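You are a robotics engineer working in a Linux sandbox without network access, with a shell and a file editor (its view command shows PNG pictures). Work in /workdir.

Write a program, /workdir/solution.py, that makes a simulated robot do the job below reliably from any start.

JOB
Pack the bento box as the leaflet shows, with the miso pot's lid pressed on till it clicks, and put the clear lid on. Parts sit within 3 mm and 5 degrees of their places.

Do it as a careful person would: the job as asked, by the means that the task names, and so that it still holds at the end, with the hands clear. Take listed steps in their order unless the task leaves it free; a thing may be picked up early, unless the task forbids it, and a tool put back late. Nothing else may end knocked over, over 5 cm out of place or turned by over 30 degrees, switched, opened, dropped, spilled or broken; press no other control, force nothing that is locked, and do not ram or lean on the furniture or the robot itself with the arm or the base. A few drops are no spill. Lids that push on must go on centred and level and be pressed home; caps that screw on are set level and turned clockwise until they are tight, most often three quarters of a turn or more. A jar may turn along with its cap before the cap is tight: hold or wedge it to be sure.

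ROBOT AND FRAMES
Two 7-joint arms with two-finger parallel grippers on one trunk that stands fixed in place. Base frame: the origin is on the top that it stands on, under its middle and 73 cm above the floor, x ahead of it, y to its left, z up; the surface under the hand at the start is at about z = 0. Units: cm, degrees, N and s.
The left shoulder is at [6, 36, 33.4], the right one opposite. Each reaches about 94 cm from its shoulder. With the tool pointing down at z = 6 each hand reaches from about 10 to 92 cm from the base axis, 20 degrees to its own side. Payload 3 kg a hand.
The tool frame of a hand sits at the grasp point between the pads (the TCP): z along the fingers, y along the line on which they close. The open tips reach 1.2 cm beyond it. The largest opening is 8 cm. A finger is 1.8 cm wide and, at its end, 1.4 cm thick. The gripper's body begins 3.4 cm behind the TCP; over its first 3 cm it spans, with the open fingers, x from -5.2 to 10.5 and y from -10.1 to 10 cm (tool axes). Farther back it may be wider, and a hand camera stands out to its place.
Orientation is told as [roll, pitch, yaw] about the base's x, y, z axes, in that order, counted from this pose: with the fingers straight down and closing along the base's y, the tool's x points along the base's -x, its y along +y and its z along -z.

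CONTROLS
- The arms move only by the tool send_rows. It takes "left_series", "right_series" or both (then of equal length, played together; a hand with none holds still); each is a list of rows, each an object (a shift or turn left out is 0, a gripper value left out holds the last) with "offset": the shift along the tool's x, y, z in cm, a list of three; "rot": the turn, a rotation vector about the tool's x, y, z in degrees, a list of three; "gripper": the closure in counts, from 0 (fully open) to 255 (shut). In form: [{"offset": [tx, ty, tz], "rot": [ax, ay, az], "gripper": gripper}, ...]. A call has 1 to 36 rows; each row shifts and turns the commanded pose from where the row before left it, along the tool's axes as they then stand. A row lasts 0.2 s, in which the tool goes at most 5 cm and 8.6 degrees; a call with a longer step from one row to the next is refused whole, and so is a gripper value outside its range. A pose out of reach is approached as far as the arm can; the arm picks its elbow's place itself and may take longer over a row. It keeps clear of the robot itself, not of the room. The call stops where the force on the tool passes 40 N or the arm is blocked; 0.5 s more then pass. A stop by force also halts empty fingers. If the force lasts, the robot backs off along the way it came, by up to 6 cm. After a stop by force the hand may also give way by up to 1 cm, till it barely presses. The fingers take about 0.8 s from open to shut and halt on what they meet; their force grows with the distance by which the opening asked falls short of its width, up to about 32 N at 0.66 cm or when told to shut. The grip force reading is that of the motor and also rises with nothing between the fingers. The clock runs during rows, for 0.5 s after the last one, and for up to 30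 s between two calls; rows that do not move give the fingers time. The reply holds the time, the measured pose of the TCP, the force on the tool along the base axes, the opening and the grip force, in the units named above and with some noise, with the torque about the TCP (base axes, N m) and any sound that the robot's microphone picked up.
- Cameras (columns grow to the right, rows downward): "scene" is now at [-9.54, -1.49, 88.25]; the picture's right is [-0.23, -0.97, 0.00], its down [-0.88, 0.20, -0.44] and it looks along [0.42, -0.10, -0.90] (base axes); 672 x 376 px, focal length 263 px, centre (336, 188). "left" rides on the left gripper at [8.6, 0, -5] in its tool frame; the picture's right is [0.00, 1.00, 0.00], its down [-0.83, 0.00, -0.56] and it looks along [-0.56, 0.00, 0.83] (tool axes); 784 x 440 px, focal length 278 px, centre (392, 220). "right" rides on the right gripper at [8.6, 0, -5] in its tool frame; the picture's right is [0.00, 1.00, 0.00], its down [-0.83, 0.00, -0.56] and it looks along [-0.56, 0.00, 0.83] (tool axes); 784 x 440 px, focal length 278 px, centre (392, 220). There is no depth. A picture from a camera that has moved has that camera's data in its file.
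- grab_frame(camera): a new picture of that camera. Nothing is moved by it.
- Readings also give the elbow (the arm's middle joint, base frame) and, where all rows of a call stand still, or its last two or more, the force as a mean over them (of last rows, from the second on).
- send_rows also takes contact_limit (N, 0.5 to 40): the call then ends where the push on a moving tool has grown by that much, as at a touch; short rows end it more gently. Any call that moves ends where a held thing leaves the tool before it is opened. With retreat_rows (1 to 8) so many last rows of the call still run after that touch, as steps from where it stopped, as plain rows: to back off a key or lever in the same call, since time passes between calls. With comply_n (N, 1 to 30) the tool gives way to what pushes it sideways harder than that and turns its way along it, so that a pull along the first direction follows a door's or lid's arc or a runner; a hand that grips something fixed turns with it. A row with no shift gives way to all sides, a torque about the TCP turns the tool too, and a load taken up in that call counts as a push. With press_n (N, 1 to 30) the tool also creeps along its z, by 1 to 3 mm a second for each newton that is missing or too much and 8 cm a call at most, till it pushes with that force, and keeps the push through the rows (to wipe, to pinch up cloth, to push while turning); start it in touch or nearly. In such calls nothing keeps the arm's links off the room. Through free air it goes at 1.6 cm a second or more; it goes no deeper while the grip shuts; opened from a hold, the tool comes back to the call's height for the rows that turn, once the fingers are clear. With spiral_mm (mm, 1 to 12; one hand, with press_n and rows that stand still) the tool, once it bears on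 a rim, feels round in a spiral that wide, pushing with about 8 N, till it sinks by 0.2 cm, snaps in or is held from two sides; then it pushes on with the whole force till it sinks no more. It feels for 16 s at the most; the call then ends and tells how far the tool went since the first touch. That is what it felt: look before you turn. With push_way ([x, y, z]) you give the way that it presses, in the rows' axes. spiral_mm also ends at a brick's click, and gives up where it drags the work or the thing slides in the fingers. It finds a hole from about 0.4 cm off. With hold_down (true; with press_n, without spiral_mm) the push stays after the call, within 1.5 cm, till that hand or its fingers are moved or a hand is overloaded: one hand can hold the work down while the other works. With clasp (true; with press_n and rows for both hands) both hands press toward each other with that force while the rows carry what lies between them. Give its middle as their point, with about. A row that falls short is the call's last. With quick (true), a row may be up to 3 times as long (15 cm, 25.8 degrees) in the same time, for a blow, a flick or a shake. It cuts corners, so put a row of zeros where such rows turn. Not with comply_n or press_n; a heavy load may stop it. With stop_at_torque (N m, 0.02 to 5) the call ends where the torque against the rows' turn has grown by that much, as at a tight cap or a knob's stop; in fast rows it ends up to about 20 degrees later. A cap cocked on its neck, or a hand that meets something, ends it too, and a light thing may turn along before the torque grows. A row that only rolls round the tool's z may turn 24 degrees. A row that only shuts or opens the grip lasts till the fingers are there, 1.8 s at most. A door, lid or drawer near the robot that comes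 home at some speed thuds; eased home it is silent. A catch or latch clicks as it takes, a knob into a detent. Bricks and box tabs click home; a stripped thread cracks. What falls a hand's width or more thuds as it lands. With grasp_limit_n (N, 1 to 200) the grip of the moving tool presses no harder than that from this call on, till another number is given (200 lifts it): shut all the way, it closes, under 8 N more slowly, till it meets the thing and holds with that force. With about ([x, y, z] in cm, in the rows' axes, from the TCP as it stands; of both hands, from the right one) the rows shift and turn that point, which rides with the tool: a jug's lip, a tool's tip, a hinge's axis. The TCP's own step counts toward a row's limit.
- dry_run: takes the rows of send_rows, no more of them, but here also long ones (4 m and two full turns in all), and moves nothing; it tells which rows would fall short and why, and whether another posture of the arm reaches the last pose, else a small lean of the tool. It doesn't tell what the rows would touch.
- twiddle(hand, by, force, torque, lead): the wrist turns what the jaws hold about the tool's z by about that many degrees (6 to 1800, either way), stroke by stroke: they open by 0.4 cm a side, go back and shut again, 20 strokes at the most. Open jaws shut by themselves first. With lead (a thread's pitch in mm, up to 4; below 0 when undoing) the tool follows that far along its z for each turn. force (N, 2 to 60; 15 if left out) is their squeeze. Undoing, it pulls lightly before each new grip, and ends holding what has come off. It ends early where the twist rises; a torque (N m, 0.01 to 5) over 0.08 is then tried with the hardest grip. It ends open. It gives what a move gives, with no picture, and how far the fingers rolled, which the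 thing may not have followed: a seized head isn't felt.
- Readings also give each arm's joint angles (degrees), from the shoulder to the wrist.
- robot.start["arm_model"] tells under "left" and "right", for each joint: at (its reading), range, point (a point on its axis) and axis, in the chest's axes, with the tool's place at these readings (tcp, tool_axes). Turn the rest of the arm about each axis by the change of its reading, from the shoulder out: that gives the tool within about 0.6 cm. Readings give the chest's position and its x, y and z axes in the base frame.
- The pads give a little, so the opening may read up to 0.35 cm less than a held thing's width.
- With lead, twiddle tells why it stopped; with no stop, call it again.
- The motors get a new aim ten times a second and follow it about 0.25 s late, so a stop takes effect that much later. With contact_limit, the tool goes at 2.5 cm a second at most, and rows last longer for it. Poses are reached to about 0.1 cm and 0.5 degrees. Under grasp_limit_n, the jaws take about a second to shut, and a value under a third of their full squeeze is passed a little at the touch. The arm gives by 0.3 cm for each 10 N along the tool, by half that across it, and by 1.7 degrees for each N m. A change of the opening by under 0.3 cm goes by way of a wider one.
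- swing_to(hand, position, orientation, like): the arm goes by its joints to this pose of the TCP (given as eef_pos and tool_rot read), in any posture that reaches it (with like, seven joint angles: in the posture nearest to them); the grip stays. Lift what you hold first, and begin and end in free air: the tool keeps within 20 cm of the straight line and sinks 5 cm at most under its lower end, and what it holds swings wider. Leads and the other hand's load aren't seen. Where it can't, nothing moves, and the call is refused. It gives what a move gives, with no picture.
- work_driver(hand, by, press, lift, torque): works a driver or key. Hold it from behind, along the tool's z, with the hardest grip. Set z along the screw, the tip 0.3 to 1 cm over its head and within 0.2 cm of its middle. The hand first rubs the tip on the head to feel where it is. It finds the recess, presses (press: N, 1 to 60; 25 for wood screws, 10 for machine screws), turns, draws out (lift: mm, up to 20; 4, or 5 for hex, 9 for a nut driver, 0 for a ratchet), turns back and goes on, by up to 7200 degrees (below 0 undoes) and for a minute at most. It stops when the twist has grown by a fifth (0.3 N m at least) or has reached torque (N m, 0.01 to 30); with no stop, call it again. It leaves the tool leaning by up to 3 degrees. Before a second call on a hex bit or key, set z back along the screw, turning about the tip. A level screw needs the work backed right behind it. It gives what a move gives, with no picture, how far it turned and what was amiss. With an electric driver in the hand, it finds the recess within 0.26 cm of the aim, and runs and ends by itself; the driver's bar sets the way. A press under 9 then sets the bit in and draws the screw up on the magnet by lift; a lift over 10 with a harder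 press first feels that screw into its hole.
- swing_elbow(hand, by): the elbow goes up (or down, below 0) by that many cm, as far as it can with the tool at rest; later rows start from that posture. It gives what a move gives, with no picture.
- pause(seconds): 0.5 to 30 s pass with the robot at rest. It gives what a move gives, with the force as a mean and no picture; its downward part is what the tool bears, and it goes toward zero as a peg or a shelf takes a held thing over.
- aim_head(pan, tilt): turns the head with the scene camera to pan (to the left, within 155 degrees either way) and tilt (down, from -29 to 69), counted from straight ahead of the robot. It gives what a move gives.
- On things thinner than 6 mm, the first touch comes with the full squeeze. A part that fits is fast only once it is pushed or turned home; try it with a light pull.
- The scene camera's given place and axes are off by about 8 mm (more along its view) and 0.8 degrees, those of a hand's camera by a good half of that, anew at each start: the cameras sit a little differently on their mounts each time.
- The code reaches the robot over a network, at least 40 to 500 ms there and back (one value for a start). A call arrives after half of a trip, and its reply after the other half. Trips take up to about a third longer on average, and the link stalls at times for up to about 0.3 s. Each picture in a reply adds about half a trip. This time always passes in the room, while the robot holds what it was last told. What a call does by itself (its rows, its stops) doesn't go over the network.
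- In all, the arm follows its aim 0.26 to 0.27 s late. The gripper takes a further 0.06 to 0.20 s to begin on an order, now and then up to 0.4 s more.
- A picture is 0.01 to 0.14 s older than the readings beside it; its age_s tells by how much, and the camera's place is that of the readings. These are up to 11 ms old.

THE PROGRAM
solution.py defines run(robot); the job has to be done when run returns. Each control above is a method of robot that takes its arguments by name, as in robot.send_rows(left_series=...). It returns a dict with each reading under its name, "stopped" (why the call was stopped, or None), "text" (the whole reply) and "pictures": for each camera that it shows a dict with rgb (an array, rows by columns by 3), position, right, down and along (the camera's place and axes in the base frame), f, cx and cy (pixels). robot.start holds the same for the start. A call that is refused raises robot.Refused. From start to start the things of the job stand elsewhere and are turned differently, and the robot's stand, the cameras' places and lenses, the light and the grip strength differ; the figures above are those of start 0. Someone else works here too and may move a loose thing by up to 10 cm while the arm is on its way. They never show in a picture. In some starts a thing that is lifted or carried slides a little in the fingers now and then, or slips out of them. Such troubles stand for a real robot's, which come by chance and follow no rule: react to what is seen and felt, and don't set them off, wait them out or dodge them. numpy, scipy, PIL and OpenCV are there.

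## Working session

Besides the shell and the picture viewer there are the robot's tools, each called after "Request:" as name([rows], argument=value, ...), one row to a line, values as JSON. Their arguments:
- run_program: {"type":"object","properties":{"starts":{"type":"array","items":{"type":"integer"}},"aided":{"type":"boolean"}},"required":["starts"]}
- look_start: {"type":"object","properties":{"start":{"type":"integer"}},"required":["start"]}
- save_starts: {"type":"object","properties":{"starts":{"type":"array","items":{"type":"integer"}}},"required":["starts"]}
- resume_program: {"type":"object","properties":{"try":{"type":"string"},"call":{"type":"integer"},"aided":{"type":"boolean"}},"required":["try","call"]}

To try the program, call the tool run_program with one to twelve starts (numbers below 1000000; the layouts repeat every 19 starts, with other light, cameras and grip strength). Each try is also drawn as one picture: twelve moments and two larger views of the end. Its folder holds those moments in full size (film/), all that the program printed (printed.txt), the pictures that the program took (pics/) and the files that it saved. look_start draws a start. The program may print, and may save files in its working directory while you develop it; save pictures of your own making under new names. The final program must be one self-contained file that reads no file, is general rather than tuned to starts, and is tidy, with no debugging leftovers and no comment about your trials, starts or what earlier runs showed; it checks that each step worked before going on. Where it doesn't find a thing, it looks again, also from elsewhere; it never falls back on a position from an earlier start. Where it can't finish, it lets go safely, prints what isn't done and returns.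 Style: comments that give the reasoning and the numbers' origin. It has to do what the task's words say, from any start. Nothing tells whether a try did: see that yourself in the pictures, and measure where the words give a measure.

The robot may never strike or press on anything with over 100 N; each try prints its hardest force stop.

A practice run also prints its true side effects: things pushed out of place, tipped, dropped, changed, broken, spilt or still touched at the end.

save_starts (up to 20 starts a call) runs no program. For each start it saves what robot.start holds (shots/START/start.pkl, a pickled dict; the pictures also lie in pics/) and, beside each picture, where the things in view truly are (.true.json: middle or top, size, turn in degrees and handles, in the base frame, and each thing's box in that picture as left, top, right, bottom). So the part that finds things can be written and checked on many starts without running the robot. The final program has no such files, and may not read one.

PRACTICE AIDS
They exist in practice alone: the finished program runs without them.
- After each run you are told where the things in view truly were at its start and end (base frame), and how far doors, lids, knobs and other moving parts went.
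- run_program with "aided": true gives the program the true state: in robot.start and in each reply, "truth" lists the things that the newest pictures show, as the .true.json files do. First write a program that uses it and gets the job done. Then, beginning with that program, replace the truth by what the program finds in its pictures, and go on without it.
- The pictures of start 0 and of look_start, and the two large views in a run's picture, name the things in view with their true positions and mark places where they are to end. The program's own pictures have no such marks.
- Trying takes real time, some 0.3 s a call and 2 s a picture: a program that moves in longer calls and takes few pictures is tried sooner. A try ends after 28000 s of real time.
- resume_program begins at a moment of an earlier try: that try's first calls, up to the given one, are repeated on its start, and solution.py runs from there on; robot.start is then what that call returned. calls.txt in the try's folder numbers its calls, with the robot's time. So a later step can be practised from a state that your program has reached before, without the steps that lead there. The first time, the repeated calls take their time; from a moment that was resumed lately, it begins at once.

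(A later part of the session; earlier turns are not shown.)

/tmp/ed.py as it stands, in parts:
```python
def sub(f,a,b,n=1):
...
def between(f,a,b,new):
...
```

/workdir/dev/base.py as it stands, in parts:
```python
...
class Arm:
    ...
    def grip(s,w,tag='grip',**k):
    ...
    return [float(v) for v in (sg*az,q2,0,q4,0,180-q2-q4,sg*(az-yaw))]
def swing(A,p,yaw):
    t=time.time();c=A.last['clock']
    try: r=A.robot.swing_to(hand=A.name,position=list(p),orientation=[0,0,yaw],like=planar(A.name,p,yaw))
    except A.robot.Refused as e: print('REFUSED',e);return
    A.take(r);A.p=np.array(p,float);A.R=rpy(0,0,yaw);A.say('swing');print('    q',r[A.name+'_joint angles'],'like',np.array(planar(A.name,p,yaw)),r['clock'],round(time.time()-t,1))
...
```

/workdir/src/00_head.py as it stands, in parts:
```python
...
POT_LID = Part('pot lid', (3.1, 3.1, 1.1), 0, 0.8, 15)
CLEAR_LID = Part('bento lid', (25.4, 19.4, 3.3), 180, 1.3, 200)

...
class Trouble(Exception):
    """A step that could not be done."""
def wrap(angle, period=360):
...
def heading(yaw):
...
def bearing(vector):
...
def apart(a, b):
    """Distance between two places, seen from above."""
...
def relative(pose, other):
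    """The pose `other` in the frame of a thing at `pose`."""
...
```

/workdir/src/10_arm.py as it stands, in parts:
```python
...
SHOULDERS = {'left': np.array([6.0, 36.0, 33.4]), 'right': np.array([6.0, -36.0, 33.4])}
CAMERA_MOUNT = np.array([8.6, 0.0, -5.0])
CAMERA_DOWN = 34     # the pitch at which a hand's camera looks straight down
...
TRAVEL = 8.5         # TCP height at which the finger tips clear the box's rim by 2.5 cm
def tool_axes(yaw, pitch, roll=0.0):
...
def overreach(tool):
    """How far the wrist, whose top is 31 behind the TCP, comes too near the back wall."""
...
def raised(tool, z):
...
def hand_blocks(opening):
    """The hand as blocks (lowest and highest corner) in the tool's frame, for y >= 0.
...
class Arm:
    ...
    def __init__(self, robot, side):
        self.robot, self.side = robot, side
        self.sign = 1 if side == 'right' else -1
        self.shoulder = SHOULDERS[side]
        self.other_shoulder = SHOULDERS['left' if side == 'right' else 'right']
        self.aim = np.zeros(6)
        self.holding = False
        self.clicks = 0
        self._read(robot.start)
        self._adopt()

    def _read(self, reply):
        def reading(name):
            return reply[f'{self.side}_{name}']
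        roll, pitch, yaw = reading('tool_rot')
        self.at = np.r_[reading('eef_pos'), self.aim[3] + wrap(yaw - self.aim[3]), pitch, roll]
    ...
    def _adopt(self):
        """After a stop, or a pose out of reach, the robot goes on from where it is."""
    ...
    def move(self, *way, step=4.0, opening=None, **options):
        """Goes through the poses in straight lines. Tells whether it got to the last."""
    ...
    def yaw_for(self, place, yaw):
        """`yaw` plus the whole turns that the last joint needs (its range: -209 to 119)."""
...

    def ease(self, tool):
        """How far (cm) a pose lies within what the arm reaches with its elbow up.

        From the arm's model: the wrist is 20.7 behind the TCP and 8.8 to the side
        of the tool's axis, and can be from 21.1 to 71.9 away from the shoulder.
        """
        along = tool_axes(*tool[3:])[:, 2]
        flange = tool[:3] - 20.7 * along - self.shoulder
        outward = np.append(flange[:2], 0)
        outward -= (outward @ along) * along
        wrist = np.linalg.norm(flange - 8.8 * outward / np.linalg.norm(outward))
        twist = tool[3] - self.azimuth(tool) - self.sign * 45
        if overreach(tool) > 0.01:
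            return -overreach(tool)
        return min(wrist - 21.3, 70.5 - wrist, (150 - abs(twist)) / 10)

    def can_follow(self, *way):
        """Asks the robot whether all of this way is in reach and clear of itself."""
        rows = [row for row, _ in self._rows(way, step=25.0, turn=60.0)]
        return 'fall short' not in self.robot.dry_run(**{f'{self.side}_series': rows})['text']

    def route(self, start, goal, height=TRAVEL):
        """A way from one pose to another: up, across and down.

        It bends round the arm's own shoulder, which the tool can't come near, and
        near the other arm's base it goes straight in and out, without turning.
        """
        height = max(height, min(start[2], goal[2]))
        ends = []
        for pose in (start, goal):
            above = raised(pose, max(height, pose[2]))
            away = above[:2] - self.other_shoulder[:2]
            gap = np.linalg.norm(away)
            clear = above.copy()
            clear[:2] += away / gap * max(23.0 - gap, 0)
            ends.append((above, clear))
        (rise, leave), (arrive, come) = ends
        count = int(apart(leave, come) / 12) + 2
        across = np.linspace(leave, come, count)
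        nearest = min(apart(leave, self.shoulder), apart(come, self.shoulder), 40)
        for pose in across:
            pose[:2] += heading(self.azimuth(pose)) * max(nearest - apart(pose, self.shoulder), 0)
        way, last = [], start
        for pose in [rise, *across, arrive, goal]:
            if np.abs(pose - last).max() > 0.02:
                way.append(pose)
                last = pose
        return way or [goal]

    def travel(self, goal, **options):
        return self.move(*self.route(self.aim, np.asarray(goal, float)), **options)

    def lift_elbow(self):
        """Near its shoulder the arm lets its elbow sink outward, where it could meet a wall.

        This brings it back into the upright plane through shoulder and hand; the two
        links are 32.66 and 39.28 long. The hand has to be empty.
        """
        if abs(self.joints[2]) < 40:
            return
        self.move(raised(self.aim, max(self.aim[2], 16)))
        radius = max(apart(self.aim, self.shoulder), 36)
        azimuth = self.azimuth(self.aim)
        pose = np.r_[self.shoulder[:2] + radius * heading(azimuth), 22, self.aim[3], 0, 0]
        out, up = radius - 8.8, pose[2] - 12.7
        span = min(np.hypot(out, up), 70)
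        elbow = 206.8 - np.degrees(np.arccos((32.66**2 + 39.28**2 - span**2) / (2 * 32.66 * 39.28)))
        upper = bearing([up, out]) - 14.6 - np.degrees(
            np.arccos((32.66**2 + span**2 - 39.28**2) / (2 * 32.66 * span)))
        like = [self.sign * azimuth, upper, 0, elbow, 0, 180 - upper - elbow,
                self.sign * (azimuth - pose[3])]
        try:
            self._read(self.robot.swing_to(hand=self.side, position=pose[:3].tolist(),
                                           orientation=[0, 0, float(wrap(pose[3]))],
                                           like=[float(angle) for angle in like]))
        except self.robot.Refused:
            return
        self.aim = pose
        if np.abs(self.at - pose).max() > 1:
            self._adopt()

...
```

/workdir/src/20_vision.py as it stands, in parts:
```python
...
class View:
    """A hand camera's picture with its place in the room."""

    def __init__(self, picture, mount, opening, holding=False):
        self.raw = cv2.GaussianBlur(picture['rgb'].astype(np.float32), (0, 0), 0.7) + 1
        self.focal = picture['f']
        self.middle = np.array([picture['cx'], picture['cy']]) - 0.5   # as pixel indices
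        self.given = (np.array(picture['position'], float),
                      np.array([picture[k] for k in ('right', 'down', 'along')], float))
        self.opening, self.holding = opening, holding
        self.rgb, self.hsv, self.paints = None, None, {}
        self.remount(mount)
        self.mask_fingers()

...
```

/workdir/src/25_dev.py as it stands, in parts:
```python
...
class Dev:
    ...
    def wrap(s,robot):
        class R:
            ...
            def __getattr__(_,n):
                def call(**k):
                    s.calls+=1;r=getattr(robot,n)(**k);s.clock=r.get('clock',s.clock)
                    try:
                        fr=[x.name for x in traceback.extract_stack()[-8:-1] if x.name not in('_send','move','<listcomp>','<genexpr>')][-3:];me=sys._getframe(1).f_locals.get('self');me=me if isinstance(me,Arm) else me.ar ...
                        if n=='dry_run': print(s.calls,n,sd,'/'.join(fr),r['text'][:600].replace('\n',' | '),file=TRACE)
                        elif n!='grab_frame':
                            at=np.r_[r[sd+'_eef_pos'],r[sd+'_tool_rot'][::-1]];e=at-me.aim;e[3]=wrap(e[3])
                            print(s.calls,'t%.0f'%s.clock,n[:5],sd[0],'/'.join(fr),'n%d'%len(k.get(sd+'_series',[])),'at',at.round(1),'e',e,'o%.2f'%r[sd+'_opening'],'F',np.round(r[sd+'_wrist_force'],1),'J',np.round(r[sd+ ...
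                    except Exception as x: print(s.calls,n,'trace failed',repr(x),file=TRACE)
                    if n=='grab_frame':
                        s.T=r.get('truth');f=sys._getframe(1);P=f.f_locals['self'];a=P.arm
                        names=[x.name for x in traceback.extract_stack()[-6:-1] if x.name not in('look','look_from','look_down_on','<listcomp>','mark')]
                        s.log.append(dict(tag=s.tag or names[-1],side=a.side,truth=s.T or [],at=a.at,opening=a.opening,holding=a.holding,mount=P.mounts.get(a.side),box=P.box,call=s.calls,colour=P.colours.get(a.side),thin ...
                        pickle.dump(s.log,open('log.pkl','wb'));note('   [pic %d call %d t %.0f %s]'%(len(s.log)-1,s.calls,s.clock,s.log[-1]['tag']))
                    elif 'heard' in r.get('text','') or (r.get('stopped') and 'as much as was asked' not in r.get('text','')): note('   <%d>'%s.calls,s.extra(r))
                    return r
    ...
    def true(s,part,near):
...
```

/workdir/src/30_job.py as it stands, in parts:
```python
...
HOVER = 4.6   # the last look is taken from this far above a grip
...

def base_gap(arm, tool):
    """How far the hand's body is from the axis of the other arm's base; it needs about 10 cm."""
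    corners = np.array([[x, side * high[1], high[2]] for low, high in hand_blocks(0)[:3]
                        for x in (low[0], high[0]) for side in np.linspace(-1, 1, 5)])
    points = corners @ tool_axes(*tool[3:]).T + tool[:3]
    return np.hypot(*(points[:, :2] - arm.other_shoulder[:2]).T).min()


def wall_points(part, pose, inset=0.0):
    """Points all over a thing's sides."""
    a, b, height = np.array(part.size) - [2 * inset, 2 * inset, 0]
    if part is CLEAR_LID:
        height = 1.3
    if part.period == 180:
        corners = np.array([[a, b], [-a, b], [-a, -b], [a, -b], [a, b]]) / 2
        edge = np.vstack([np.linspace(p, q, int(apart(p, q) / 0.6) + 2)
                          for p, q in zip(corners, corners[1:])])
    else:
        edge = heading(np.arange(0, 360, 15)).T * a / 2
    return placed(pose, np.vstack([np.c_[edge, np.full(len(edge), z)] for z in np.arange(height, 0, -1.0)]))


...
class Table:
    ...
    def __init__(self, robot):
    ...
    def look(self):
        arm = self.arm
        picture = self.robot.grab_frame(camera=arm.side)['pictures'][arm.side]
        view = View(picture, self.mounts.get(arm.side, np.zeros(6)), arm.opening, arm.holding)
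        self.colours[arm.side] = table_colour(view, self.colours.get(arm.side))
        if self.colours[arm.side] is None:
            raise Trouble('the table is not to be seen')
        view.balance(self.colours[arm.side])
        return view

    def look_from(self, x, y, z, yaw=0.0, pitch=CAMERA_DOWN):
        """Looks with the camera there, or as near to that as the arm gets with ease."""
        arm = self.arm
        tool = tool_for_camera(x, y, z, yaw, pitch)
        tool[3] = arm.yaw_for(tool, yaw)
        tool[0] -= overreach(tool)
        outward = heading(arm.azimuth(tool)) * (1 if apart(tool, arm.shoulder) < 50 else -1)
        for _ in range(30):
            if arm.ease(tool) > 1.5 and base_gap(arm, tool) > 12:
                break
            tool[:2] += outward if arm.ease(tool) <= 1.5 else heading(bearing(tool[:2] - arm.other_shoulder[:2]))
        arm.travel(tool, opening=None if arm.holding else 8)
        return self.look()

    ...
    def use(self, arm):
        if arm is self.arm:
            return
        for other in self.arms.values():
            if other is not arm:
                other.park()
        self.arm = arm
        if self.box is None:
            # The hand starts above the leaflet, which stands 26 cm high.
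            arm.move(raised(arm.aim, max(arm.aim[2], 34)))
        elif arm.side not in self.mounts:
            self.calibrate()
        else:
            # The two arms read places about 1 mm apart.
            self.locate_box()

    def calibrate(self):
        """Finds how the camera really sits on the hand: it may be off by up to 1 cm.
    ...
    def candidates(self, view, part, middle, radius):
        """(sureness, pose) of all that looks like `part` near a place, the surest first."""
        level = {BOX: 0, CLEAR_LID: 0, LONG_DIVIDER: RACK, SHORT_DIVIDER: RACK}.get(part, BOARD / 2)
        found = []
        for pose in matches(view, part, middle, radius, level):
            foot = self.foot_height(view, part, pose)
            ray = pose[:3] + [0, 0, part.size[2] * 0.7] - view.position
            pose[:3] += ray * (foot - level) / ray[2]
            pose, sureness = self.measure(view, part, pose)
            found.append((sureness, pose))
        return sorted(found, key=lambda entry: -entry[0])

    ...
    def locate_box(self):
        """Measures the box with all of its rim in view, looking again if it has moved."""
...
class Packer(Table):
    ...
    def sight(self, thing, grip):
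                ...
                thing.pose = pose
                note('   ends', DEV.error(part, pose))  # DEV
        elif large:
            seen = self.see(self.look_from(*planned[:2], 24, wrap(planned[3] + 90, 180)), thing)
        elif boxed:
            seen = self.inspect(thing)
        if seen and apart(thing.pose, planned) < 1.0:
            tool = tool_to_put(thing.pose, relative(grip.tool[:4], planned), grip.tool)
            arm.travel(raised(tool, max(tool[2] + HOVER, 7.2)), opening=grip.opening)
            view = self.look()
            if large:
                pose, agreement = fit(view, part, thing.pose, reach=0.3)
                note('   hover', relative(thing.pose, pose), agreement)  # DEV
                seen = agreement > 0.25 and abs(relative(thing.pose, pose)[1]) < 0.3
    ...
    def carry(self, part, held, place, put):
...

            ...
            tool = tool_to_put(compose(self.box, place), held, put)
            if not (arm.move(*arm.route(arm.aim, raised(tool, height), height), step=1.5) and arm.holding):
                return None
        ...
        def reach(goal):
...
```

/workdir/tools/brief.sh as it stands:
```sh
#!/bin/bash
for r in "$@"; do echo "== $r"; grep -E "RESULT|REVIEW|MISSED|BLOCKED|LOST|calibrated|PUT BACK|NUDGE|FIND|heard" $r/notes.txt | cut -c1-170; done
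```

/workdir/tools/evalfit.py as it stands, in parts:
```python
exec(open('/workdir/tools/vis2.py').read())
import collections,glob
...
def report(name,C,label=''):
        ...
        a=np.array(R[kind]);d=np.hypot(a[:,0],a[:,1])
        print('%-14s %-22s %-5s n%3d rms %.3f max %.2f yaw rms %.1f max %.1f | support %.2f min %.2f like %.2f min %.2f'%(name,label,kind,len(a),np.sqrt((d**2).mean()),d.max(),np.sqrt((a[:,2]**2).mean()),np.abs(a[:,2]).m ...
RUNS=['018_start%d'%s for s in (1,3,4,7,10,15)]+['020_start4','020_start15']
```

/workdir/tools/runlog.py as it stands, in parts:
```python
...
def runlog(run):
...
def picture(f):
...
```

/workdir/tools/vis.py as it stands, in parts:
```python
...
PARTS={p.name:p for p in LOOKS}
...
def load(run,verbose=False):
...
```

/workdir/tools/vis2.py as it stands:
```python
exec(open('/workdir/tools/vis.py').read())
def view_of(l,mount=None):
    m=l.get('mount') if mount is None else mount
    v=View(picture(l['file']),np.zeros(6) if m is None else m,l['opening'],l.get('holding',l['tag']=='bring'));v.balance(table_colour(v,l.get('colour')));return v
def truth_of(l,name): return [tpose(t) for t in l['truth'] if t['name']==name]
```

View /tmp/a.png

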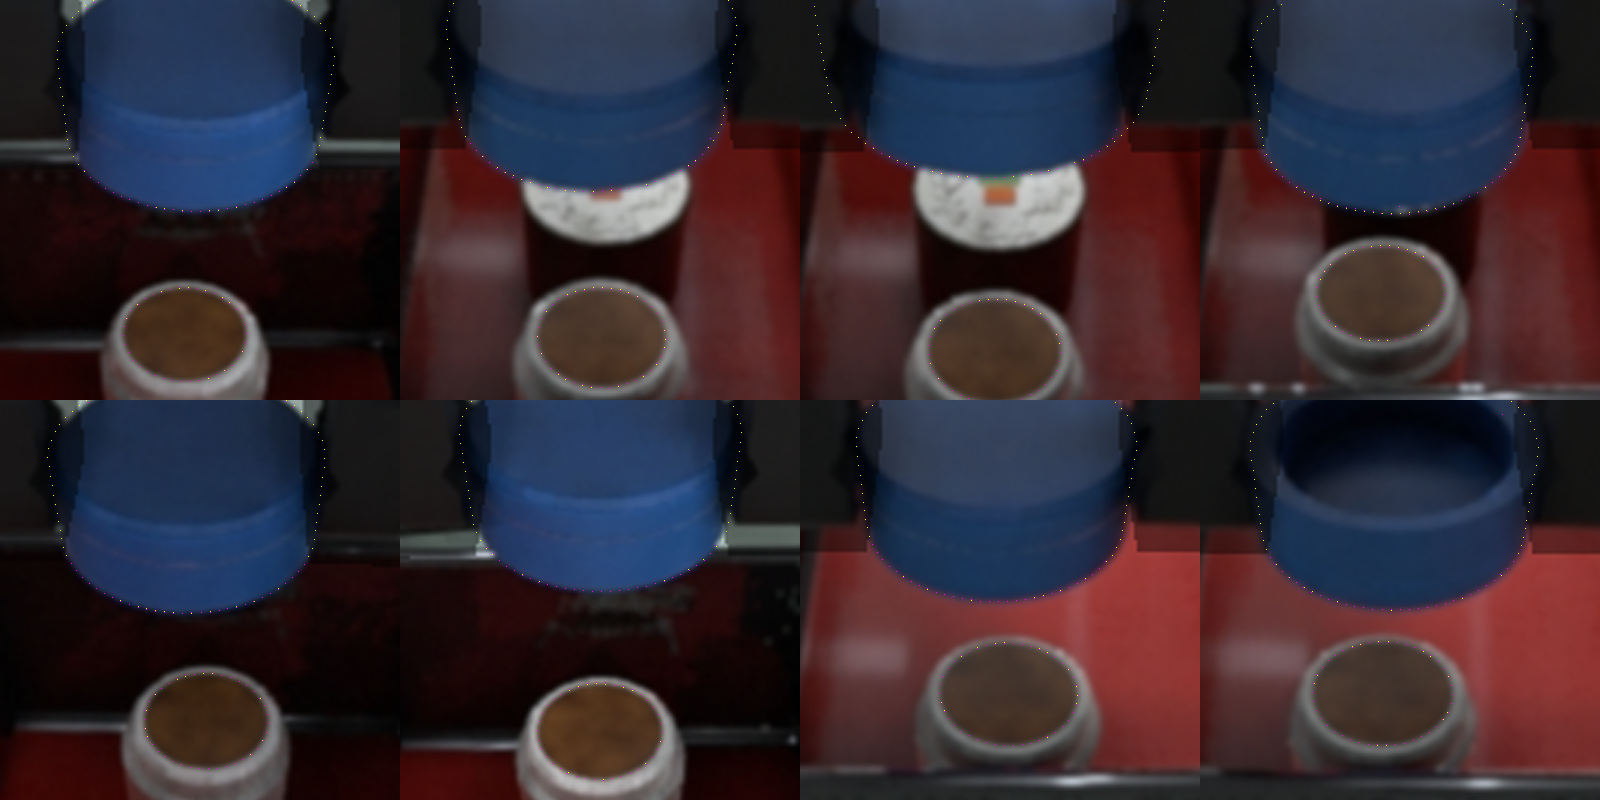

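```bash
cd /workdir; cat > /tmp/bias.py <<'E'
exec(open('/workdir/tools/vis2.py').read())
import re,os
for d in sorted(glob.glob('/workdir/runs/021*')):
    L=runlog(os.path.basename(d))
    N=open(d+'/notes.txt').read().split('\n')
    for side in ('right','left'):
        R=[];B=[];Y=[]
        for l in L:
            if l['side']!=side: continue
            j=json.load(open(l['file'].replace('.png','.json')))
            A=tool_axes(*l['at'][3:]);e=np.array(j['position'])-l['at'][:3]-A@CAMERA_MOUNT
            R.append(np.r_[A.ravel(),e])
        if len(R)<8: continue
        R=np.array(R);M=np.vstack([np.c_[r[:9].reshape(3,3),np.eye(3)] for r in R]);x,res,_,_=np.linalg.lstsq(M,R[:,9:].ravel(),rcond=None)
        # true TCP bias from carried things
        rows=[];part=None;errs=[]
        for i,n in enumerate(N):
            if n.startswith('BRING'): part=[p for p in PARTS if n[6:].startswith(p)][0]
            m=re.match(r'\s+\[pic (\d+) .* (\w+)\]',n)
            if not m: continue
            l=L[int(m[1])]
            if l['side']!=side: continue
            if m[2]=='carry' and part not in('pot lid','bento lid'):
                T=truth_of(l,part)
                if T:
                    t=min(T,key=lambda t:apart(t,l['at']));rows.append((l['at'][3],relative(l['at'][:4],t)[1]))
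            if m[2]=='sight' and 'err' in N[i+1] and ' see' in N[i+1]:
                errs.append([float(v) for v in N[i+1].split('err [')[1].split(']')[0].split()][:2])
        rows=np.array(rows)
        print(os.path.basename(d),side,'cam-tcp: tool',x[:3],'base',x[3:],'rms %.3f'%np.sqrt(res[0]/len(M)),'| vision err',np.median(errs,0) if errs else None,'| held y (true) by yaw',{k:(round(float(np.median(rows[np.round(rows[:,0]/90)==k,1])),2),int((np.round(rows[:,0]/90)==k).sum())) for k in set(np.round(rows[:,0]/90))} if len(rows) else None)
E
python3 /tmp/bias.py
```

```text
021_start0 right cam-tcp: tool [ 0.02 -0.   -0.04] base [ 0.11 -0.08  0.01] rms 0.025 | vision err [ 0.11 -0.08] | held y (true) by yaw {np.float64(0.0): (-0.01, 1), np.float64(1.0): (-0.01, 13)}
021_start0 left cam-tcp: tool [ 0.03 -0.01 -0.06] base [ 0.13  0.05 -0.07] rms 0.028 | vision err [0.11 0.05] | held y (true) by yaw {np.float64(-1.0): (-0.03, 1)}
021_start2 right cam-tcp: tool [ 0.02  0.01 -0.05] base [-0.09  0.11  0.  ] rms 0.027 | vision err [-0.1   0.08] | held y (true) by yaw {np.float64(0.0): (0.02, 3), np.float64(1.0): (0.01, 11)}
021_start5 right cam-tcp: tool [ 0.02 -0.   -0.05] base [ 0.01 -0.14 -0.  ] rms 0.026 | vision err [-0.04 -0.16] | held y (true) by yaw {np.float64(1.0): (-0.0, 10), np.float64(2.0): (0.01, 3)}
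021_start6 right cam-tcp: tool [ 0.02  0.   -0.06] base [-0.07  0.13 -0.01] rms 0.024 | vision err [-0.1   0.13] | held y (true) by yaw {np.float64(0.0): (-0.02, 3), np.float64(1.0): (0.0, 13)}
021_start8 right cam-tcp: tool [ 0.02 -0.01 -0.04] base [ 0.03 -0.12  0.01] rms 0.025 | vision err [ 0.06 -0.2 ] | held y (true) by yaw {np.float64(0.0): (0.02, 2), np.float64(1.0): (-0.01, 12)}
021_start8 left cam-tcp: tool [ 0.03  0.   -0.09] base [ 0.11 -0.02 -0.09] rms 0.027 | vision err [ 0.07 -0.08] | held y (true) by yaw {np.float64(-1.0): (0.03, 1)}
021_start9 right cam-tcp: tool [ 0.02  0.   -0.04] base [-0.12 -0.02  0.  ] rms 0.028 | vision err [-0.14 -0.03] | held y (true) by yaw {np.float64(1.0): (0.01, 12), np.float64(2.0): (-0.03, 1)}
021_start9 left cam-tcp: tool [ 0.02  0.   -0.06] base [-0.05 -0.11 -0.06] rms 0.030 | vision err [-0.07 -0.16] | held y (true) by yaw {np.float64(-1.0): (-0.05, 1)}
```

```bash
cd /workdir; cat > /tmp/bias2.py <<'E'
exec(open('/workdir/tools/vis2.py').read())
import re,os
np.set_printoptions(precision=3)
lean=np.radians(34);IN=np.array([[0,1,0],[-np.cos(lean),0,-np.sin(lean)],[-np.sin(lean),0,np.cos(lean)]])
for d in sorted(glob.glob('/workdir/runs/021*')):
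    L=runlog(os.path.basename(d))
    for side in ('right','left'):
        R=[];Q=[];P=[]
        for l in L:
            if l['side']!=side: continue
            j=json.load(open(l['file'].replace('.png','.json')))
            A=tool_axes(*l['at'][3:]);e=np.array(j['position'])-l['at'][:3]-A@CAMERA_MOUNT
            C=np.array([j[k] for k in('right','down','along')]).T@IN
            Q.append(Rotation.from_matrix(C@A.T).as_rotvec(degrees=True))
            R.append(np.r_[A.ravel(),e]);P.append(l['at'][:3])
        if len(R)<8: continue
        R=np.array(R);Q=np.array(Q);M=np.vstack([np.c_[r[:9].reshape(3,3),np.eye(3)] for r in R])
        x,res,_,_=np.linalg.lstsq(M,Q.ravel(),rcond=None)
        M2=np.c_[M,np.vstack([np.cross(np.eye(3),p-[30,0,10]).T*np.pi/180 for p in P])]
        y,res2,_,_=np.linalg.lstsq(M2,R[:,9:].ravel(),rcond=None)
        print(os.path.basename(d),side,'rot tool',x[:3],'base',x[3:],'rms %.3f'%np.sqrt(res[0]/len(M)),'| pos',y,'rms %.3f'%np.sqrt(res2[0]/len(M)))
print(j.keys(),j['position'],j['right'])
E
python3 /tmp/bias2.py; grep -n "grab_frame" runs/021_start0/calls.txt | head -3; python3 - <<'E'
import pickle,glob,numpy as np
exec(open('/workdir/src/00_head.py').read());exec(open('/workdir/src/10_arm.py').read())
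np.set_printoptions(precision=3,suppress=True)
for s in (0,2,5,6,8,9):
    S=pickle.load(open(f'/workdir/shots/{s}/start.pkl','rb'))
    for side in('right','left'):
        r,p,y=S[side+'_tool_rot'];print(s,side,np.array(S['pictures'][side]['position'])-S[side+'_eef_pos']-tool_axes(y,p,r)@[8.62,0,-5.05],end='   ')
    print()
E
```

```text
021_start0 right rot tool [ 0.001 -0.212  0.017] base [0.047 0.031 0.042] rms 0.057 | pos [ 0.019  0.    -0.032  0.119 -0.082  0.013  0.004 -0.005 -0.016] rms 0.025
021_start0 left rot tool [ 0.002 -0.238 -0.054] base [ 0.053  0.053 -0.029] rms 0.072 | pos [ 0.017 -0.007 -0.05   0.127  0.054 -0.028  0.097 -0.005 -0.008] rms 0.027
021_start2 right rot tool [ 0.027 -0.223 -0.024] base [ 0.025 -0.03  -0.038] rms 0.061 | pos [ 0.018  0.006 -0.04  -0.1    0.109  0.01  -0.03   0.042  0.004] rms 0.027
021_start5 right rot tool [-0.    -0.212  0.015] base [-0.019  0.093  0.022] rms 0.062 | pos [ 0.021  0.001 -0.047  0.009 -0.138  0.005 -0.017  0.026 -0.014] rms 0.026
021_start6 right rot tool [-0.013 -0.216  0.024] base [ 0.097 -0.013 -0.065] rms 0.047 | pos [ 0.018 -0.001 -0.051 -0.073  0.134  0.    -0.013  0.028  0.016] rms 0.024
021_start8 right rot tool [-0.001 -0.215  0.024] base [-0.137 -0.05   0.037] rms 0.055 | pos [ 0.018 -0.005 -0.034  0.034 -0.122  0.015 -0.012 -0.005 -0.014] rms 0.025
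021_start8 left rot tool [ 0.025 -0.217 -0.056] base [-0.118 -0.045 -0.045] rms 0.065 | pos [ 0.025  0.001 -0.083  0.11  -0.016 -0.076  0.03   0.012  0.017] rms 0.027
021_start9 right rot tool [-0.009 -0.21   0.049] base [ 0.055 -0.014  0.075] rms 0.074 | pos [ 0.021  0.005 -0.037 -0.123 -0.023  0.007 -0.012 -0.001 -0.007] rms 0.028
021_start9 left rot tool [ 0.014 -0.212 -0.065] base [ 0.05   0.003 -0.026] rms 0.085 | pos [ 0.021  0.002 -0.052 -0.053 -0.108 -0.04   0.082  0.05   0.026] rms 0.029
dict_keys(['position', 'right', 'down', 'along', 'f', 'cx', 'cy', 'age_s']) [28.79, -2.83, 28.07] [-0.1681, -0.9858, 0.006]
4:4 5.7 s grab_frame
6:6 8.3 s grab_frame
8:8 11.0 s grab_frame
0 right [ 0.1  -0.08  0.02]   0 left [ 0.13  0.03 -0.05]   
2 right [-0.08  0.12 -0.  ]   2 left [-0.11 -0.02 -0.05]   
5 right [ 0.01 -0.12 -0.01]   5 left [ 0.12 -0.06 -0.06]   
6 right [-0.06  0.13  0.  ]   6 left [-0.15  0.02 -0.06]   
8 right [ 0.03 -0.15 -0.01]   8 left [ 0.1  -0.03 -0.01]   
9 right [-0.11 -0.04 -0.02]   9 left [-0.04 -0.1  -0.05]   
```

```bash
cd /workdir; cat /tmp/ed.py; python3 - <<'E'
import json,glob,numpy as np,pickle
for s in range(19):
    T={}
    for f in glob.glob(f'/workdir/shots/{s}/pics/*.true.json')+glob.glob(f'/workdir/shots/{s}/*.true.json'):
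        j=json.load(open(f));j=j if isinstance(j,list) else j.get('things',j)
        for t in j: T.setdefault(t['name'],t)
    l=T.get('bento lid');b=T.get('bento box');r=T.get('long divider')
    S=pickle.load(open(f'/workdir/shots/{s}/start.pkl','rb'))
    print(s,'lid',l and (l['centre'][:2],l['yaw']),'dist %.1f'%np.hypot(l['centre'][0]-6,l['centre'][1]+36) if l else None,'box',b['centre'][:2],b['yaw'],'rack',r and r['centre'][:2],'chest',S['chest position'])
E
grep -h "BRING bento" runs/021*/notes.txt runs/022*/notes.txt runs/019*/notes.txt runs/020*/notes.txt 2>/dev/null
```

```text
def sub(f,a,b,n=1):
    s=open(f).read();assert s.count(a)>=1,(f,a);open(f,'w').write(s.replace(a,b) if n==0 else s.replace(a,b,n))
def between(f,a,b,new):
    s=open(f).read();i=s.index(a);j=s.index(b,i) if b else len(s);open(f,'w').write(s[:i]+new+s[j:])
H,A,V,J,D=['/workdir/src/%s.py'%n for n in ('00_head','10_arm','20_vision','30_job','25_dev')]
0 lid ([23.9, -36.9], -93.0) dist 17.9 box [30.8, -8.9] -89.0 rack [47.5, -44.8] chest [-0.0, -0.01, 33.39]
1 lid ([27.6, -35.9], -97.0) dist 21.6 box [28.5, -3.8] -86.0 rack [48.8, -35.5] chest [-0.0, -0.0, 33.38]
2 lid ([27.7, -34.2], -90.0) dist 21.8 box [31.4, -4.9] -87.0 rack [46.1, -37.3] chest [-0.01, -0.01, 33.42]
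3 lid ([26.8, -31.9], -90.0) dist 21.2 box [30.7, -3.3] -86.0 rack [47.6, -39.0] chest [-0.01, 0.0, 33.4]
4 lid ([29.3, -34.6], -85.0) dist 23.3 box [31.1, -4.3] -93.0 rack [50.0, -36.3] chest [0.02, -0.01, 33.4]
5 lid ([26.5, -35.1], -78.0) dist 20.5 box [26.1, -3.8] -98.0 rack [51.3, -34.8] chest [0.01, 0.02, 33.4]
6 lid ([27.1, -31.8], -111.0) dist 21.5 box [30.4, -2.0] -86.0 rack [54.0, -33.3] chest [-0.02, 0.01, 33.41]
7 lid ([23.1, -33.0], -90.0) dist 17.4 box [29.1, -3.8] -94.0 rack [42.9, -36.2] chest [-0.01, 0.03, 33.42]
8 lid ([30.0, -35.8], -99.0) dist 24.0 box [27.6, -3.3] -88.0 rack [50.1, -37.2] chest [-0.01, -0.02, 33.41]
9 lid ([24.2, -33.9], -93.0) dist 18.3 box [29.4, -3.2] -100.0 rack [47.9, -37.8] chest [-0.0, 0.0, 33.39]
10 lid ([23.2, -26.7], -96.0) dist 19.6 box [29.0, 5.7] -82.0 rack [45.5, -22.7] chest [-0.01, -0.0, 33.39]
11 lid ([27.2, -37.6], -90.0) dist 21.3 box [27.2, -4.5] -98.0 rack [48.3, -36.3] chest [-0.0, -0.01, 33.39]
12 lid ([28.5, -36.5], -73.0) dist 22.5 box [30.2, -5.0] -86.0 rack [50.0, -37.1] chest [-0.01, -0.01, 33.39]
13 lid ([27.1, -35.5], -120.0) dist 21.1 box [25.7, -4.0] -82.0 rack [49.1, -33.5] chest [0.0, -0.01, 33.39]
14 lid ([26.8, -37.4], -115.0) dist 20.8 box [25.6, -3.5] -83.0 rack [48.9, -34.9] chest [-0.01, 0.01, 33.41]
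15 lid ([30.0, -37.1], -88.0) dist 24.0 box [31.4, -0.4] -92.0 rack [49.6, -38.5] chest [0.02, -0.01, 33.41]
16 lid ([29.5, -31.9], -98.0) dist 23.9 box [30.0, -3.3] -85.0 rack [49.6, -36.5] chest [0.0, -0.01, 33.39]
17 lid ([30.2, -44.9], -90.0) dist 25.8 box [30.6, -14.1] -92.0 rack [52.1, -47.0] chest [0.0, 0.01, 33.4]
18 lid ([29.7, -34.0], -85.0) dist 23.8 box [28.2, -4.7] -86.0 rack [48.8, -37.4] chest [-0.0, -0.0, 33.39]
BRING bento lid [ 23.99 -37.03   0.   -92.96] left [  23.99  -37.03    3.2  -182.96    0.      0.  ] 8.00 put [  32.29   -8.55    7.   -178.45    0.      0.  ] True 2.40
BRING bento lid [ 30.11 -35.97   0.   -99.46] left [ 30.11 -35.97   3.2  -99.46   0.     0.  ] 3.20 put [ 28.73  -3.4    7.   -86.35   0.     0.  ] True 10.10
BRING bento lid [ 24.12 -33.94   0.   -92.94] left [  24.12  -33.94    3.2  -182.94    0.      0.  ] 8.00 put [  28.64   -2.96    7.   -189.92    0.      0.  ] True 2.00
BRING bento lid [ 24.02 -37.     0.   -92.9 ] left [  24.02  -37.      3.2  -182.9     0.      0.  ] 8.00 put [  30.89   -8.84    7.   -178.81    0.      0.  ] True 17.30
BRING bento lid [ 24.1  -33.98   0.   -92.93] left [  24.1   -33.98    3.2  -182.93    0.      0.  ] 8.00 put [  29.3    -3.3     7.   -189.94    0.      0.  ] True 1.90
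BRING bento lid [ 29.93 -36.91   0.   -87.52] left [ 29.93 -36.91   3.2  -87.52   0.  ] 3.20 put [ 31.21  -0.25   7.1  -91.05   0.  ] True 34.70
BRING bento lid [ 29.36 -34.71   0.   -85.28] left [ 29.36 -34.71   3.2  -85.28   0.  ] 3.20 put [ 31.62  -4.46   7.1  -92.03   0.  ] True 56.90
```

```bash
cd /workdir; python3 - <<'E'
import pickle,numpy as np
S=pickle.load(open('/workdir/shots/0/start.pkl','rb'))
for side in('right','left'):
    m=S['arm_model'][side]
    print(side,{k:v for k,v in m.items() if k!='joints'})
    for j in m['joints'] if 'joints' in m else []: print(j)
E
grep -v "^$" runs/022_start0/trace.txt | awk '/pack_one|choose|sight|take/' | cut -c1-420 | head -40
```

```text
right {'at': [10.16, -7.77, 5.65, 124.79, 0.86, 62.94, 15.35], 'range': [[-164.0, 164.0], [-99.0, 99.0], [-164.0, 164.0], [6.0, 174.0], [-164.0, 164.0], [-33.0, 179.0], [-209.0, 119.0]], 'point': [[6.0, -36.0, 0.0], [6.0, -36.0, 0.0], [1.8, -36.75, 31.31], [9.66, -34.52, 32.42], [46.22, -24.34, 22.3], [46.22, -24.34, 22.3], [54.7, -22.01, 11.6]], 'axis': [[0.0, 0.0, 1.0], [-0.1764, 0.9843, 0.0], [-0.1331, -0.0239, 0.9908], [-0.2716, 0.9623, -0.0133], [0.8587, 0.236, -0.4549], [-0.265, 0.9642, 0.0001], [0.0, 0.0001, -1.0]], 'slides': [False, False, False, False, False, False, False], 'tcp': [54.7, -22.01, 1.6], 'tool_axes': [[-1.0, -0.0003, 0.0], [-0.0003, 1.0, 0.0001], [0.0, 0.0001, -1.0]]}
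left {'at': [4.93, -9.33, 1.95, 126.79, 0.35, 62.53, 6.71], 'range': [[-164.0, 164.0], [-99.0, 99.0], [-164.0, 164.0], [6.0, 174.0], [-164.0, 164.0], [-33.0, 179.0], [-209.0, 119.0]], 'point': [[6.0, 36.0, 0.0], [6.0, 36.0, 0.0], [0.9, 36.44, 31.19], [8.98, 35.46, 32.52], [46.59, 31.0, 22.13], [46.59, 31.0, 22.13], [55.33, 29.97, 11.43]], 'axis': [[0.0, 0.0, -1.0], [0.0859, 0.9963, 0.0], [0.1614, -0.0139, -0.9868], [0.1193, 0.9928, 0.0055], [-0.8812, 0.1034, 0.4613], [0.1165, 0.9932, 0.0], [0.0, 0.0, 1.0]], 'slides': [False, False, False, False, False, False, False], 'tcp': [55.33, 29.97, 1.43], 'tool_axes': [[-1.0, -0.0003, 0.0], [-0.0003, 1.0, 0.0], [0.0, 0.0, -1.0]]}
46 t83 send_ l run/pack_one/lift_elbow n1 at [  26.6   -8.7   17.  -179.9   33.9    0. ] e [ 0.02  0.12 -0.01  0.1  -0.1   0.  ] o8.00 F [ 0.2  0.  -0.5] J [ 27   8  44 140 -64  42 -56] 
47 t86 swing l run/pack_one/lift_elbow n0 at [ 26.6  -8.9  22.  180.    0.1   0.1] e [  0.    -0.03   4.96   0.   -33.9    0.1 ] o8.00 F [-0.1  0.3  0.7] J [  48    0   17  137    0   43 -115] 
48 dry_run left plan/choose/can_follow every row is in reach
49 t93 send_ l sight/look_from/travel n31 at [ 27.3 -33.4  15.   -2.8  33.8   0. ] e [ 0.15 -0.01 -0.05  0.1  -0.2   0.  ] o8.00 F [-0.4 -0.1  0.2] J [60 56  9 60 22 81 56] 
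51 t95 send_ l take/sight/travel n33 at [ 28.7 -33.4  14.3 -21.1  30.5   0. ] e [  4.72   3.48   6.51 161.97  30.5    0.  ] o8.00 F [-0.2  1.1  0. ] J [ 63  75  10  26  12 101  46] 
53 t96 send_ l bring/take/feel_to n26 at [ 28.7 -33.3  14.2 -22.5  30.    0. ] e [  4.71   3.59   9.25 160.57  30.     0.  ] o8.00 F [-0.1 -0.1  0.2] J [ 63  74  10  26  12 101  45] 
55 t97 send_ l bring/take/open_to n1 at [ 28.7 -33.3  14.2 -22.5  30.    0. ] e [0.01 0.   0.   0.   0.   0.  ] o8.00 F [-0.3 -0.3  0.2] J [ 63  74  10  26  12 101  45] 
56 t98 send_ l pack_one/bring/take n3 at [ 28.6 -33.3   8.6 -22.5  30.1   0.1] e [-0.15  0.04  0.14  0.    0.1   0.1 ] o8.00 F [0.6 1.  0.7] J [63 79 10 26 11 97 44] 
61 dry_run left plan/choose/can_follow left hand would fall short: row 5 (row 5: the arm would meet the other arm; short by 1.2 cm and 0.0 degrees; another posture of the arm reaches the last pose)
62 t106 send_ l choose/use/park n22 at [ 28.9 -34.1  22.5   0.   24.1   0.3] e [-13.1  -80.1  -19.49   0.    24.1    0.3 ] o8.00 F [-0.9 -0.1  0. ] J [58 50 14 60 12 80 65] 
```

```bash
cd /workdir; for d in runs/021_start* runs/022_start{2,5,6,8}; do echo $d; awk '/^BRING/{b=$0; first=1; sl=""} /carried/{sl=$0} /^RESULT|^BALL put/{ if(first && ($0 ~ /meatball|tomato/)) {print "  ",sl; print "     ",$0}; first=0}' $d/notes.txt | cut -c1-190; done
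```

```text
runs/021_start0
      carried 2.95 slide [ 0.13 -0.01 -0.05  0.  ] tilt 1
      RESULT meatball [-0.07  0.22] 0.23 0.0 true [0.03 0.16 0.   0.  ] tilt 0 top 3.7
      carried 2.80 slide [ 0.1  -0.02  0.03  0.  ] tilt 0
      RESULT cherry tomato [0.27 0.08] 0.28 0.0 true [0.23 0.   0.   0.  ] tilt 0 top 3.5
runs/021_start2
      carried 2.94 slide [-0.04  0.05 -0.47  0.  ] tilt 6
      RESULT meatball [-0.44  0.15] 0.46 0.0 true [-0.43  0.14 -0.4   0.  ] tilt 10 top 4.1
      carried 2.81 slide [-0.1   0.01  0.02  0.  ] tilt 1
      RESULT cherry tomato [-0.05 -0.13] 0.14 0.0 true [-0.05 -0.07  0.    0.  ] tilt 0 top 3.5
runs/021_start5
      carried 3.05 slide [0.14 0.08 0.   0.  ] tilt 1
      RESULT meatball [ 0.06 -0.09] 0.11 0.0 true [ 0.1  -0.17  0.    0.  ] tilt 0 top 3.7
      carried 2.75 slide [ 0.14 -0.04 -0.05  0.  ] tilt 0
      RESULT cherry tomato [ 0.04 -0.16] 0.16 0.0 true [ 0.05 -0.21  0.    0.  ] tilt 0 top 3.5
runs/021_start6
      carried 2.92 slide [-0.16 -0.05  0.    0.  ] tilt 0
      RESULT meatball [-0.13 -0.14] 0.19 0.0 true [-0.02 -0.19  0.    0.  ] tilt 0 top 3.7
      carried 2.70 slide [-0.12 -0.01  0.06  0.  ] tilt 0
      RESULT cherry tomato [-0.11 -0.08] 0.13 0.0 true [-0.13 -0.14  0.    0.  ] tilt 0 top 3.5
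runs/021_start8
      carried 3.02 slide [ 0.2  -0.05 -0.02  0.  ] tilt 0
      RESULT meatball [0.18 0.06] 0.19 0.0 true [0.3  0.06 0.   0.  ] tilt 0 top 3.7
      carried 2.80 slide [ 0.22 -0.04 -0.03  0.  ] tilt 0
      RESULT cherry tomato [0.02 0.04] 0.04 0.0 true [0.08 0.   0.   0.  ] tilt 0 top 3.5
runs/021_start9
      carried 2.93 slide [ 0.05 -0.09 -0.01  0.  ] tilt 1
      RESULT meatball [-0.17 -0.05] 0.17 0.0 true [-0.14  0.01  0.    0.  ] tilt 0 top 3.7
      carried 2.77 slide [-0.01  0.    0.01  0.  ] tilt 1
      RESULT cherry tomato [ 0.1  -0.04] 0.16 0.0 true [-0.02  0.02  0.    0.  ] tilt 0 top 3.5
runs/022_start2
runs/022_start5
runs/022_start6
      carried 2.92 slide [-0.11 -0.05  0.03  0.  ] tilt 0
      BALL put meatball goal [0. 0.] seen [-0.15 -0.05] true [-0.07  0.03  0.    0.  ] tilt 0 top 3.7 cup [-0.08 -0.07  0.    0.  ] tilt 0 top 2.6
      carried 2.70 slide [-0.14  0.01 -0.08  0.  ] tilt 0
      BALL put cherry tomato goal [0. 0.] seen [ 0.02 -0.04] true [-0.09 -0.01  0.    0.  ] tilt 0 top 3.5 cup [-0.19 -0.    0.    0.  ] tilt 0 top 2.6
runs/022_start8
      carried 2.97 slide [ 0.23 -0.09 -0.05  0.  ] tilt 1
      BALL put meatball goal [0. 0.] seen [ 0.18 -0.54] true [ 0.21 -0.65 -0.8   0.  ] tilt 26 top 4.4 cup [ 0.22 -0.35  0.    0.  ] tilt 0 top 2.6
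      carried 2.77 slide [ 0.15  0.01 -0.01  0.  ] tilt 1
      BALL put cherry tomato goal [0. 0.] seen [0.04 0.15] true [0.04 0.13 0.   0.  ] tilt 0 top 3.5 cup [ 0.13 -0.17  0.    0.  ] tilt 0 top 2.6
```

```bash
cd /workdir; cp -r src /tmp/src_before_023; python3 - <<'E'
exec(open('/tmp/ed.py').read())
sub(A,"CAMERA_MOUNT = np.array([8.6, 0.0, -5.0])","CAMERA_MOUNT = np.array([8.62, 0.0, -5.05])")
sub(A,"""        self._read(robot.start)
        self._adopt()
""","""        self._read(robot.start)
        self._adopt()
        # The places given with the pictures are all about 1 mm aside from what
        # the tool's own reading implies, and it is that reading that the grip goes by.
        self.camera_shift = (self.at[:3] + tool_axes(*self.at[3:]) @ CAMERA_MOUNT
                             - robot.start['pictures'][side]['position'])
""")
between(A,"    def ease(self, tool):","    def can_follow",'''    def reach(self, tool):
        """How far (cm) a pose lies within what the arm reaches with its elbow up.

        From the arm's model: the wrist is 20.7 behind the TCP and 8.8 to the side
        of the tool's axis, and can be from 21.1 to 71.9 away from the shoulder.
        """
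        along = tool_axes(*tool[3:])[:, 2]
        flange = tool[:3] - 20.7 * along - self.shoulder
        outward = np.append(flange[:2], 0)
        outward -= (outward @ along) * along
        wrist = np.linalg.norm(flange - 8.8 * outward / np.linalg.norm(outward))
        return min(wrist - 21.3, 70.5 - wrist)

    def ease(self, tool):
        """Like `reach`, with the last joint's range and the back wall counted in."""
        if overreach(tool) > 0.01:
            return -overreach(tool)
        return min(self.reach(tool), (150 - abs(tool[3] - self.azimuth(tool) - self.sign * 45)) / 10)

    def base_gap(self, tool):
        """How far the hand's body is from the axis of the other arm's base; it needs about 10 cm."""
        corners = np.array([[x, side * high[1], high[2]] for low, high in hand_blocks(0)[:3]
                            for x in (low[0], high[0]) for side in np.linspace(-1, 1, 5)])
        points = corners @ tool_axes(*tool[3:]).T + tool[:3]
        return np.hypot(*(points[:, :2] - self.other_shoulder[:2]).T).min()

    def eased(self, tool):
        """A pose shifted till it is in easy reach, and clear of the wall and the other arm's base."""
        tool = tool - [overreach(tool), 0, 0, 0, 0, 0]
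        for _ in range(40):
            if self.reach(tool) < 1.5:
                tool[:2] += heading(self.azimuth(tool)) * (1 if apart(tool, self.shoulder) < 50 else -1)
            elif self.base_gap(tool) < 12:
                tool[:2] += heading(bearing(tool[:2] - self.other_shoulder[:2]))
            else:
                break
        return tool

''')
between(A,"    def route(self, start","    def travel(",'''    def route(self, start, goal, height=TRAVEL):
        """A way from one pose to another: up, across and down.

        It bends round the arm's own shoulder, which the tool can't come near. Near the
        other arm's base it goes straight in and out, and turns only from 25 cm off,
        where even the clear lid's corners pass.
        """
        height = max(height, min(start[2], goal[2]))
        rise, arrive = (raised(pose, max(height, pose[2])) for pose in (start, goal))
        leave, come = rise.copy(), arrive.copy()
        for pose in (leave, come):
            away = pose[:2] - self.other_shoulder[:2]
            pose[:2] += heading(bearing(away)) * max(25 - np.hypot(*away), 0)
        across = np.linspace(leave, come, int(max(apart(leave, come) / 12, abs(come[3] - leave[3]) / 20)) + 2)
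        nearest = min(apart(leave, self.shoulder), apart(come, self.shoulder), 40)
        for pose in across[1:-1]:
            pose[:2] += heading(self.azimuth(pose)) * max(nearest - apart(pose, self.shoulder), 0)
            pose[:] = self.eased(pose)
        way, last = [], start
        for pose in [rise, *across, arrive, goal]:
            if np.abs(pose - last).max() > 0.02:
                way.append(pose)
                last = pose
        return way or [goal]

''')
between(A,"    def lift_elbow(self):",None,'''    def swing(self, x, y, z, yaw):
        """Goes by the joints to an upright pose, with the elbow in the upright plane through it.

        The two links are 32.66 and 39.28 long. The hand has to be empty.
        """
        pose = np.array([x, y, z, yaw, 0, 0], float)
        azimuth, out, up = self.azimuth(pose), apart(pose, self.shoulder) - 8.8, z - 12.7
        span = min(np.hypot(out, up), 70)
        elbow = 206.8 - np.degrees(np.arccos((32.66**2 + 39.28**2 - span**2) / (2 * 32.66 * 39.28)))
        upper = bearing([up, out]) - 14.6 - np.degrees(
            np.arccos((32.66**2 + span**2 - 39.28**2) / (2 * 32.66 * span)))
        like = [self.sign * azimuth, upper, 0, elbow, 0, 180 - upper - elbow, self.sign * (azimuth - yaw)]
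        self.move(raised(self.aim, max(self.aim[2], 16)))
        try:
            self._read(self.robot.swing_to(hand=self.side, position=pose[:3].tolist(),
                                           orientation=[0, 0, float(wrap(yaw))],
                                           like=[float(angle) for angle in like]))
        except self.robot.Refused:
            return False
        self.at[3] = yaw + wrap(self.at[3] - yaw)
        self.aim = pose if np.abs(self.at - pose).max() < 1 else self.at.copy()
        return self.aim is pose

    def lift_elbow(self, sunk=40):
        """Near its shoulder the arm lets its elbow sink outward, where it could meet a wall."""
        if abs(self.joints[2]) >= sunk:
            radius = np.clip(apart(self.aim, self.shoulder), 36, 65)
            place = self.shoulder[:2] + radius * heading(self.azimuth(self.aim))
            self.swing(*place, 22, self.yaw_for(place, self.aim[3]))

    def park(self):
        """Waits on its own side of the table, so high that the other arm passes below."""
        spot = np.r_[(50.0, -37, 58) if self.side == 'right' else (42.0, 46, 42), 0, 0, 0]
        if np.abs(self.aim - spot).max() < 1:
            return
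        self.move(raised(self.aim, max(self.aim[2] + 4, 16)))
        if not (self.travel(spot, height=16) or self.swing(*spot[:4])):
            raise Trouble(f'the {self.side} arm does not get out of the way')

''')
between(A,"    def travel(","    def swing(",'''    def travel(self, goal, height=TRAVEL, **options):
        return self.move(*self.route(self.aim, np.asarray(goal, float), height), **options)

''')
between(J,"def base_gap(arm, tool):","def wall_points","")
import re
s=open(J).read();s=re.sub(r"base_gap\(arm, ","arm.base_gap(",s);open(J,'w').write(s)
between(J,"        tool[0] -= overreach(tool)\n","        return self.look()","        arm.travel(arm.eased(tool), opening=None if arm.holding else 8)\n")
sub(J,"view = View(picture, self.mounts","view = View(picture, arm.camera_shift, self.mounts")
sub(V,"def __init__(self, picture, mount,","def __init__(self, picture, shift, mount,")
sub(V,"self.given = (np.array(picture['position'], float),","self.given = (shift + picture['position'],")
sub(J,"""        else:
            # The two arms read places about 1 mm apart.
            self.locate_box()
""","")
sub(D,"mount=P.mounts.get(a.side),","mount=P.mounts.get(a.side),shift=a.camera_shift,")
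sub('/workdir/tools/vis2.py',"View(picture(l['file']),","View(picture(l['file']),l.get('shift',np.zeros(3)),")
sub(J,"if not (arm.move(*arm.route(arm.aim, raised(tool, height), height), step=1.5) and arm.holding):","if not (arm.travel(raised(tool, height), height, step=1.5) and arm.holding):")
sub(J,"""            arm.travel(raised(tool, max(tool[2] + HOVER, 7.2)), opening=grip.opening)
""","""            if not arm.travel(raised(tool, max(tool[2] + HOVER, 7.2)), opening=grip.opening):
                arm.lift_elbow(0)
                return None
""")
E
grep -n "route\|travel(" src/30_job.py
```

```text
86:        arm.travel(arm.eased(tool), opening=None if arm.holding else 8)
401:                if arm.can_follow(*arm.route(arm.aim, grip.tool), *arm.route(grip.tool, put)):
454:            if not arm.travel(raised(tool, max(tool[2] + HOVER, 7.2)), opening=grip.opening):
519:            if not (arm.travel(raised(tool, height), height, step=1.5) and arm.holding):
552:            if (self.lift(TRAVEL) and arm.travel(raised(tool, TRAVEL), step=1.5)
601:        arm.travel(raised(tool, TRAVEL + 1), step=3.0)
733:        arm.travel(raised(tool, TRAVEL), opening=3.9 if part in CUPS else 0)
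748:        arm.travel(raised(tool, TRAVEL), opening=3.9)
```

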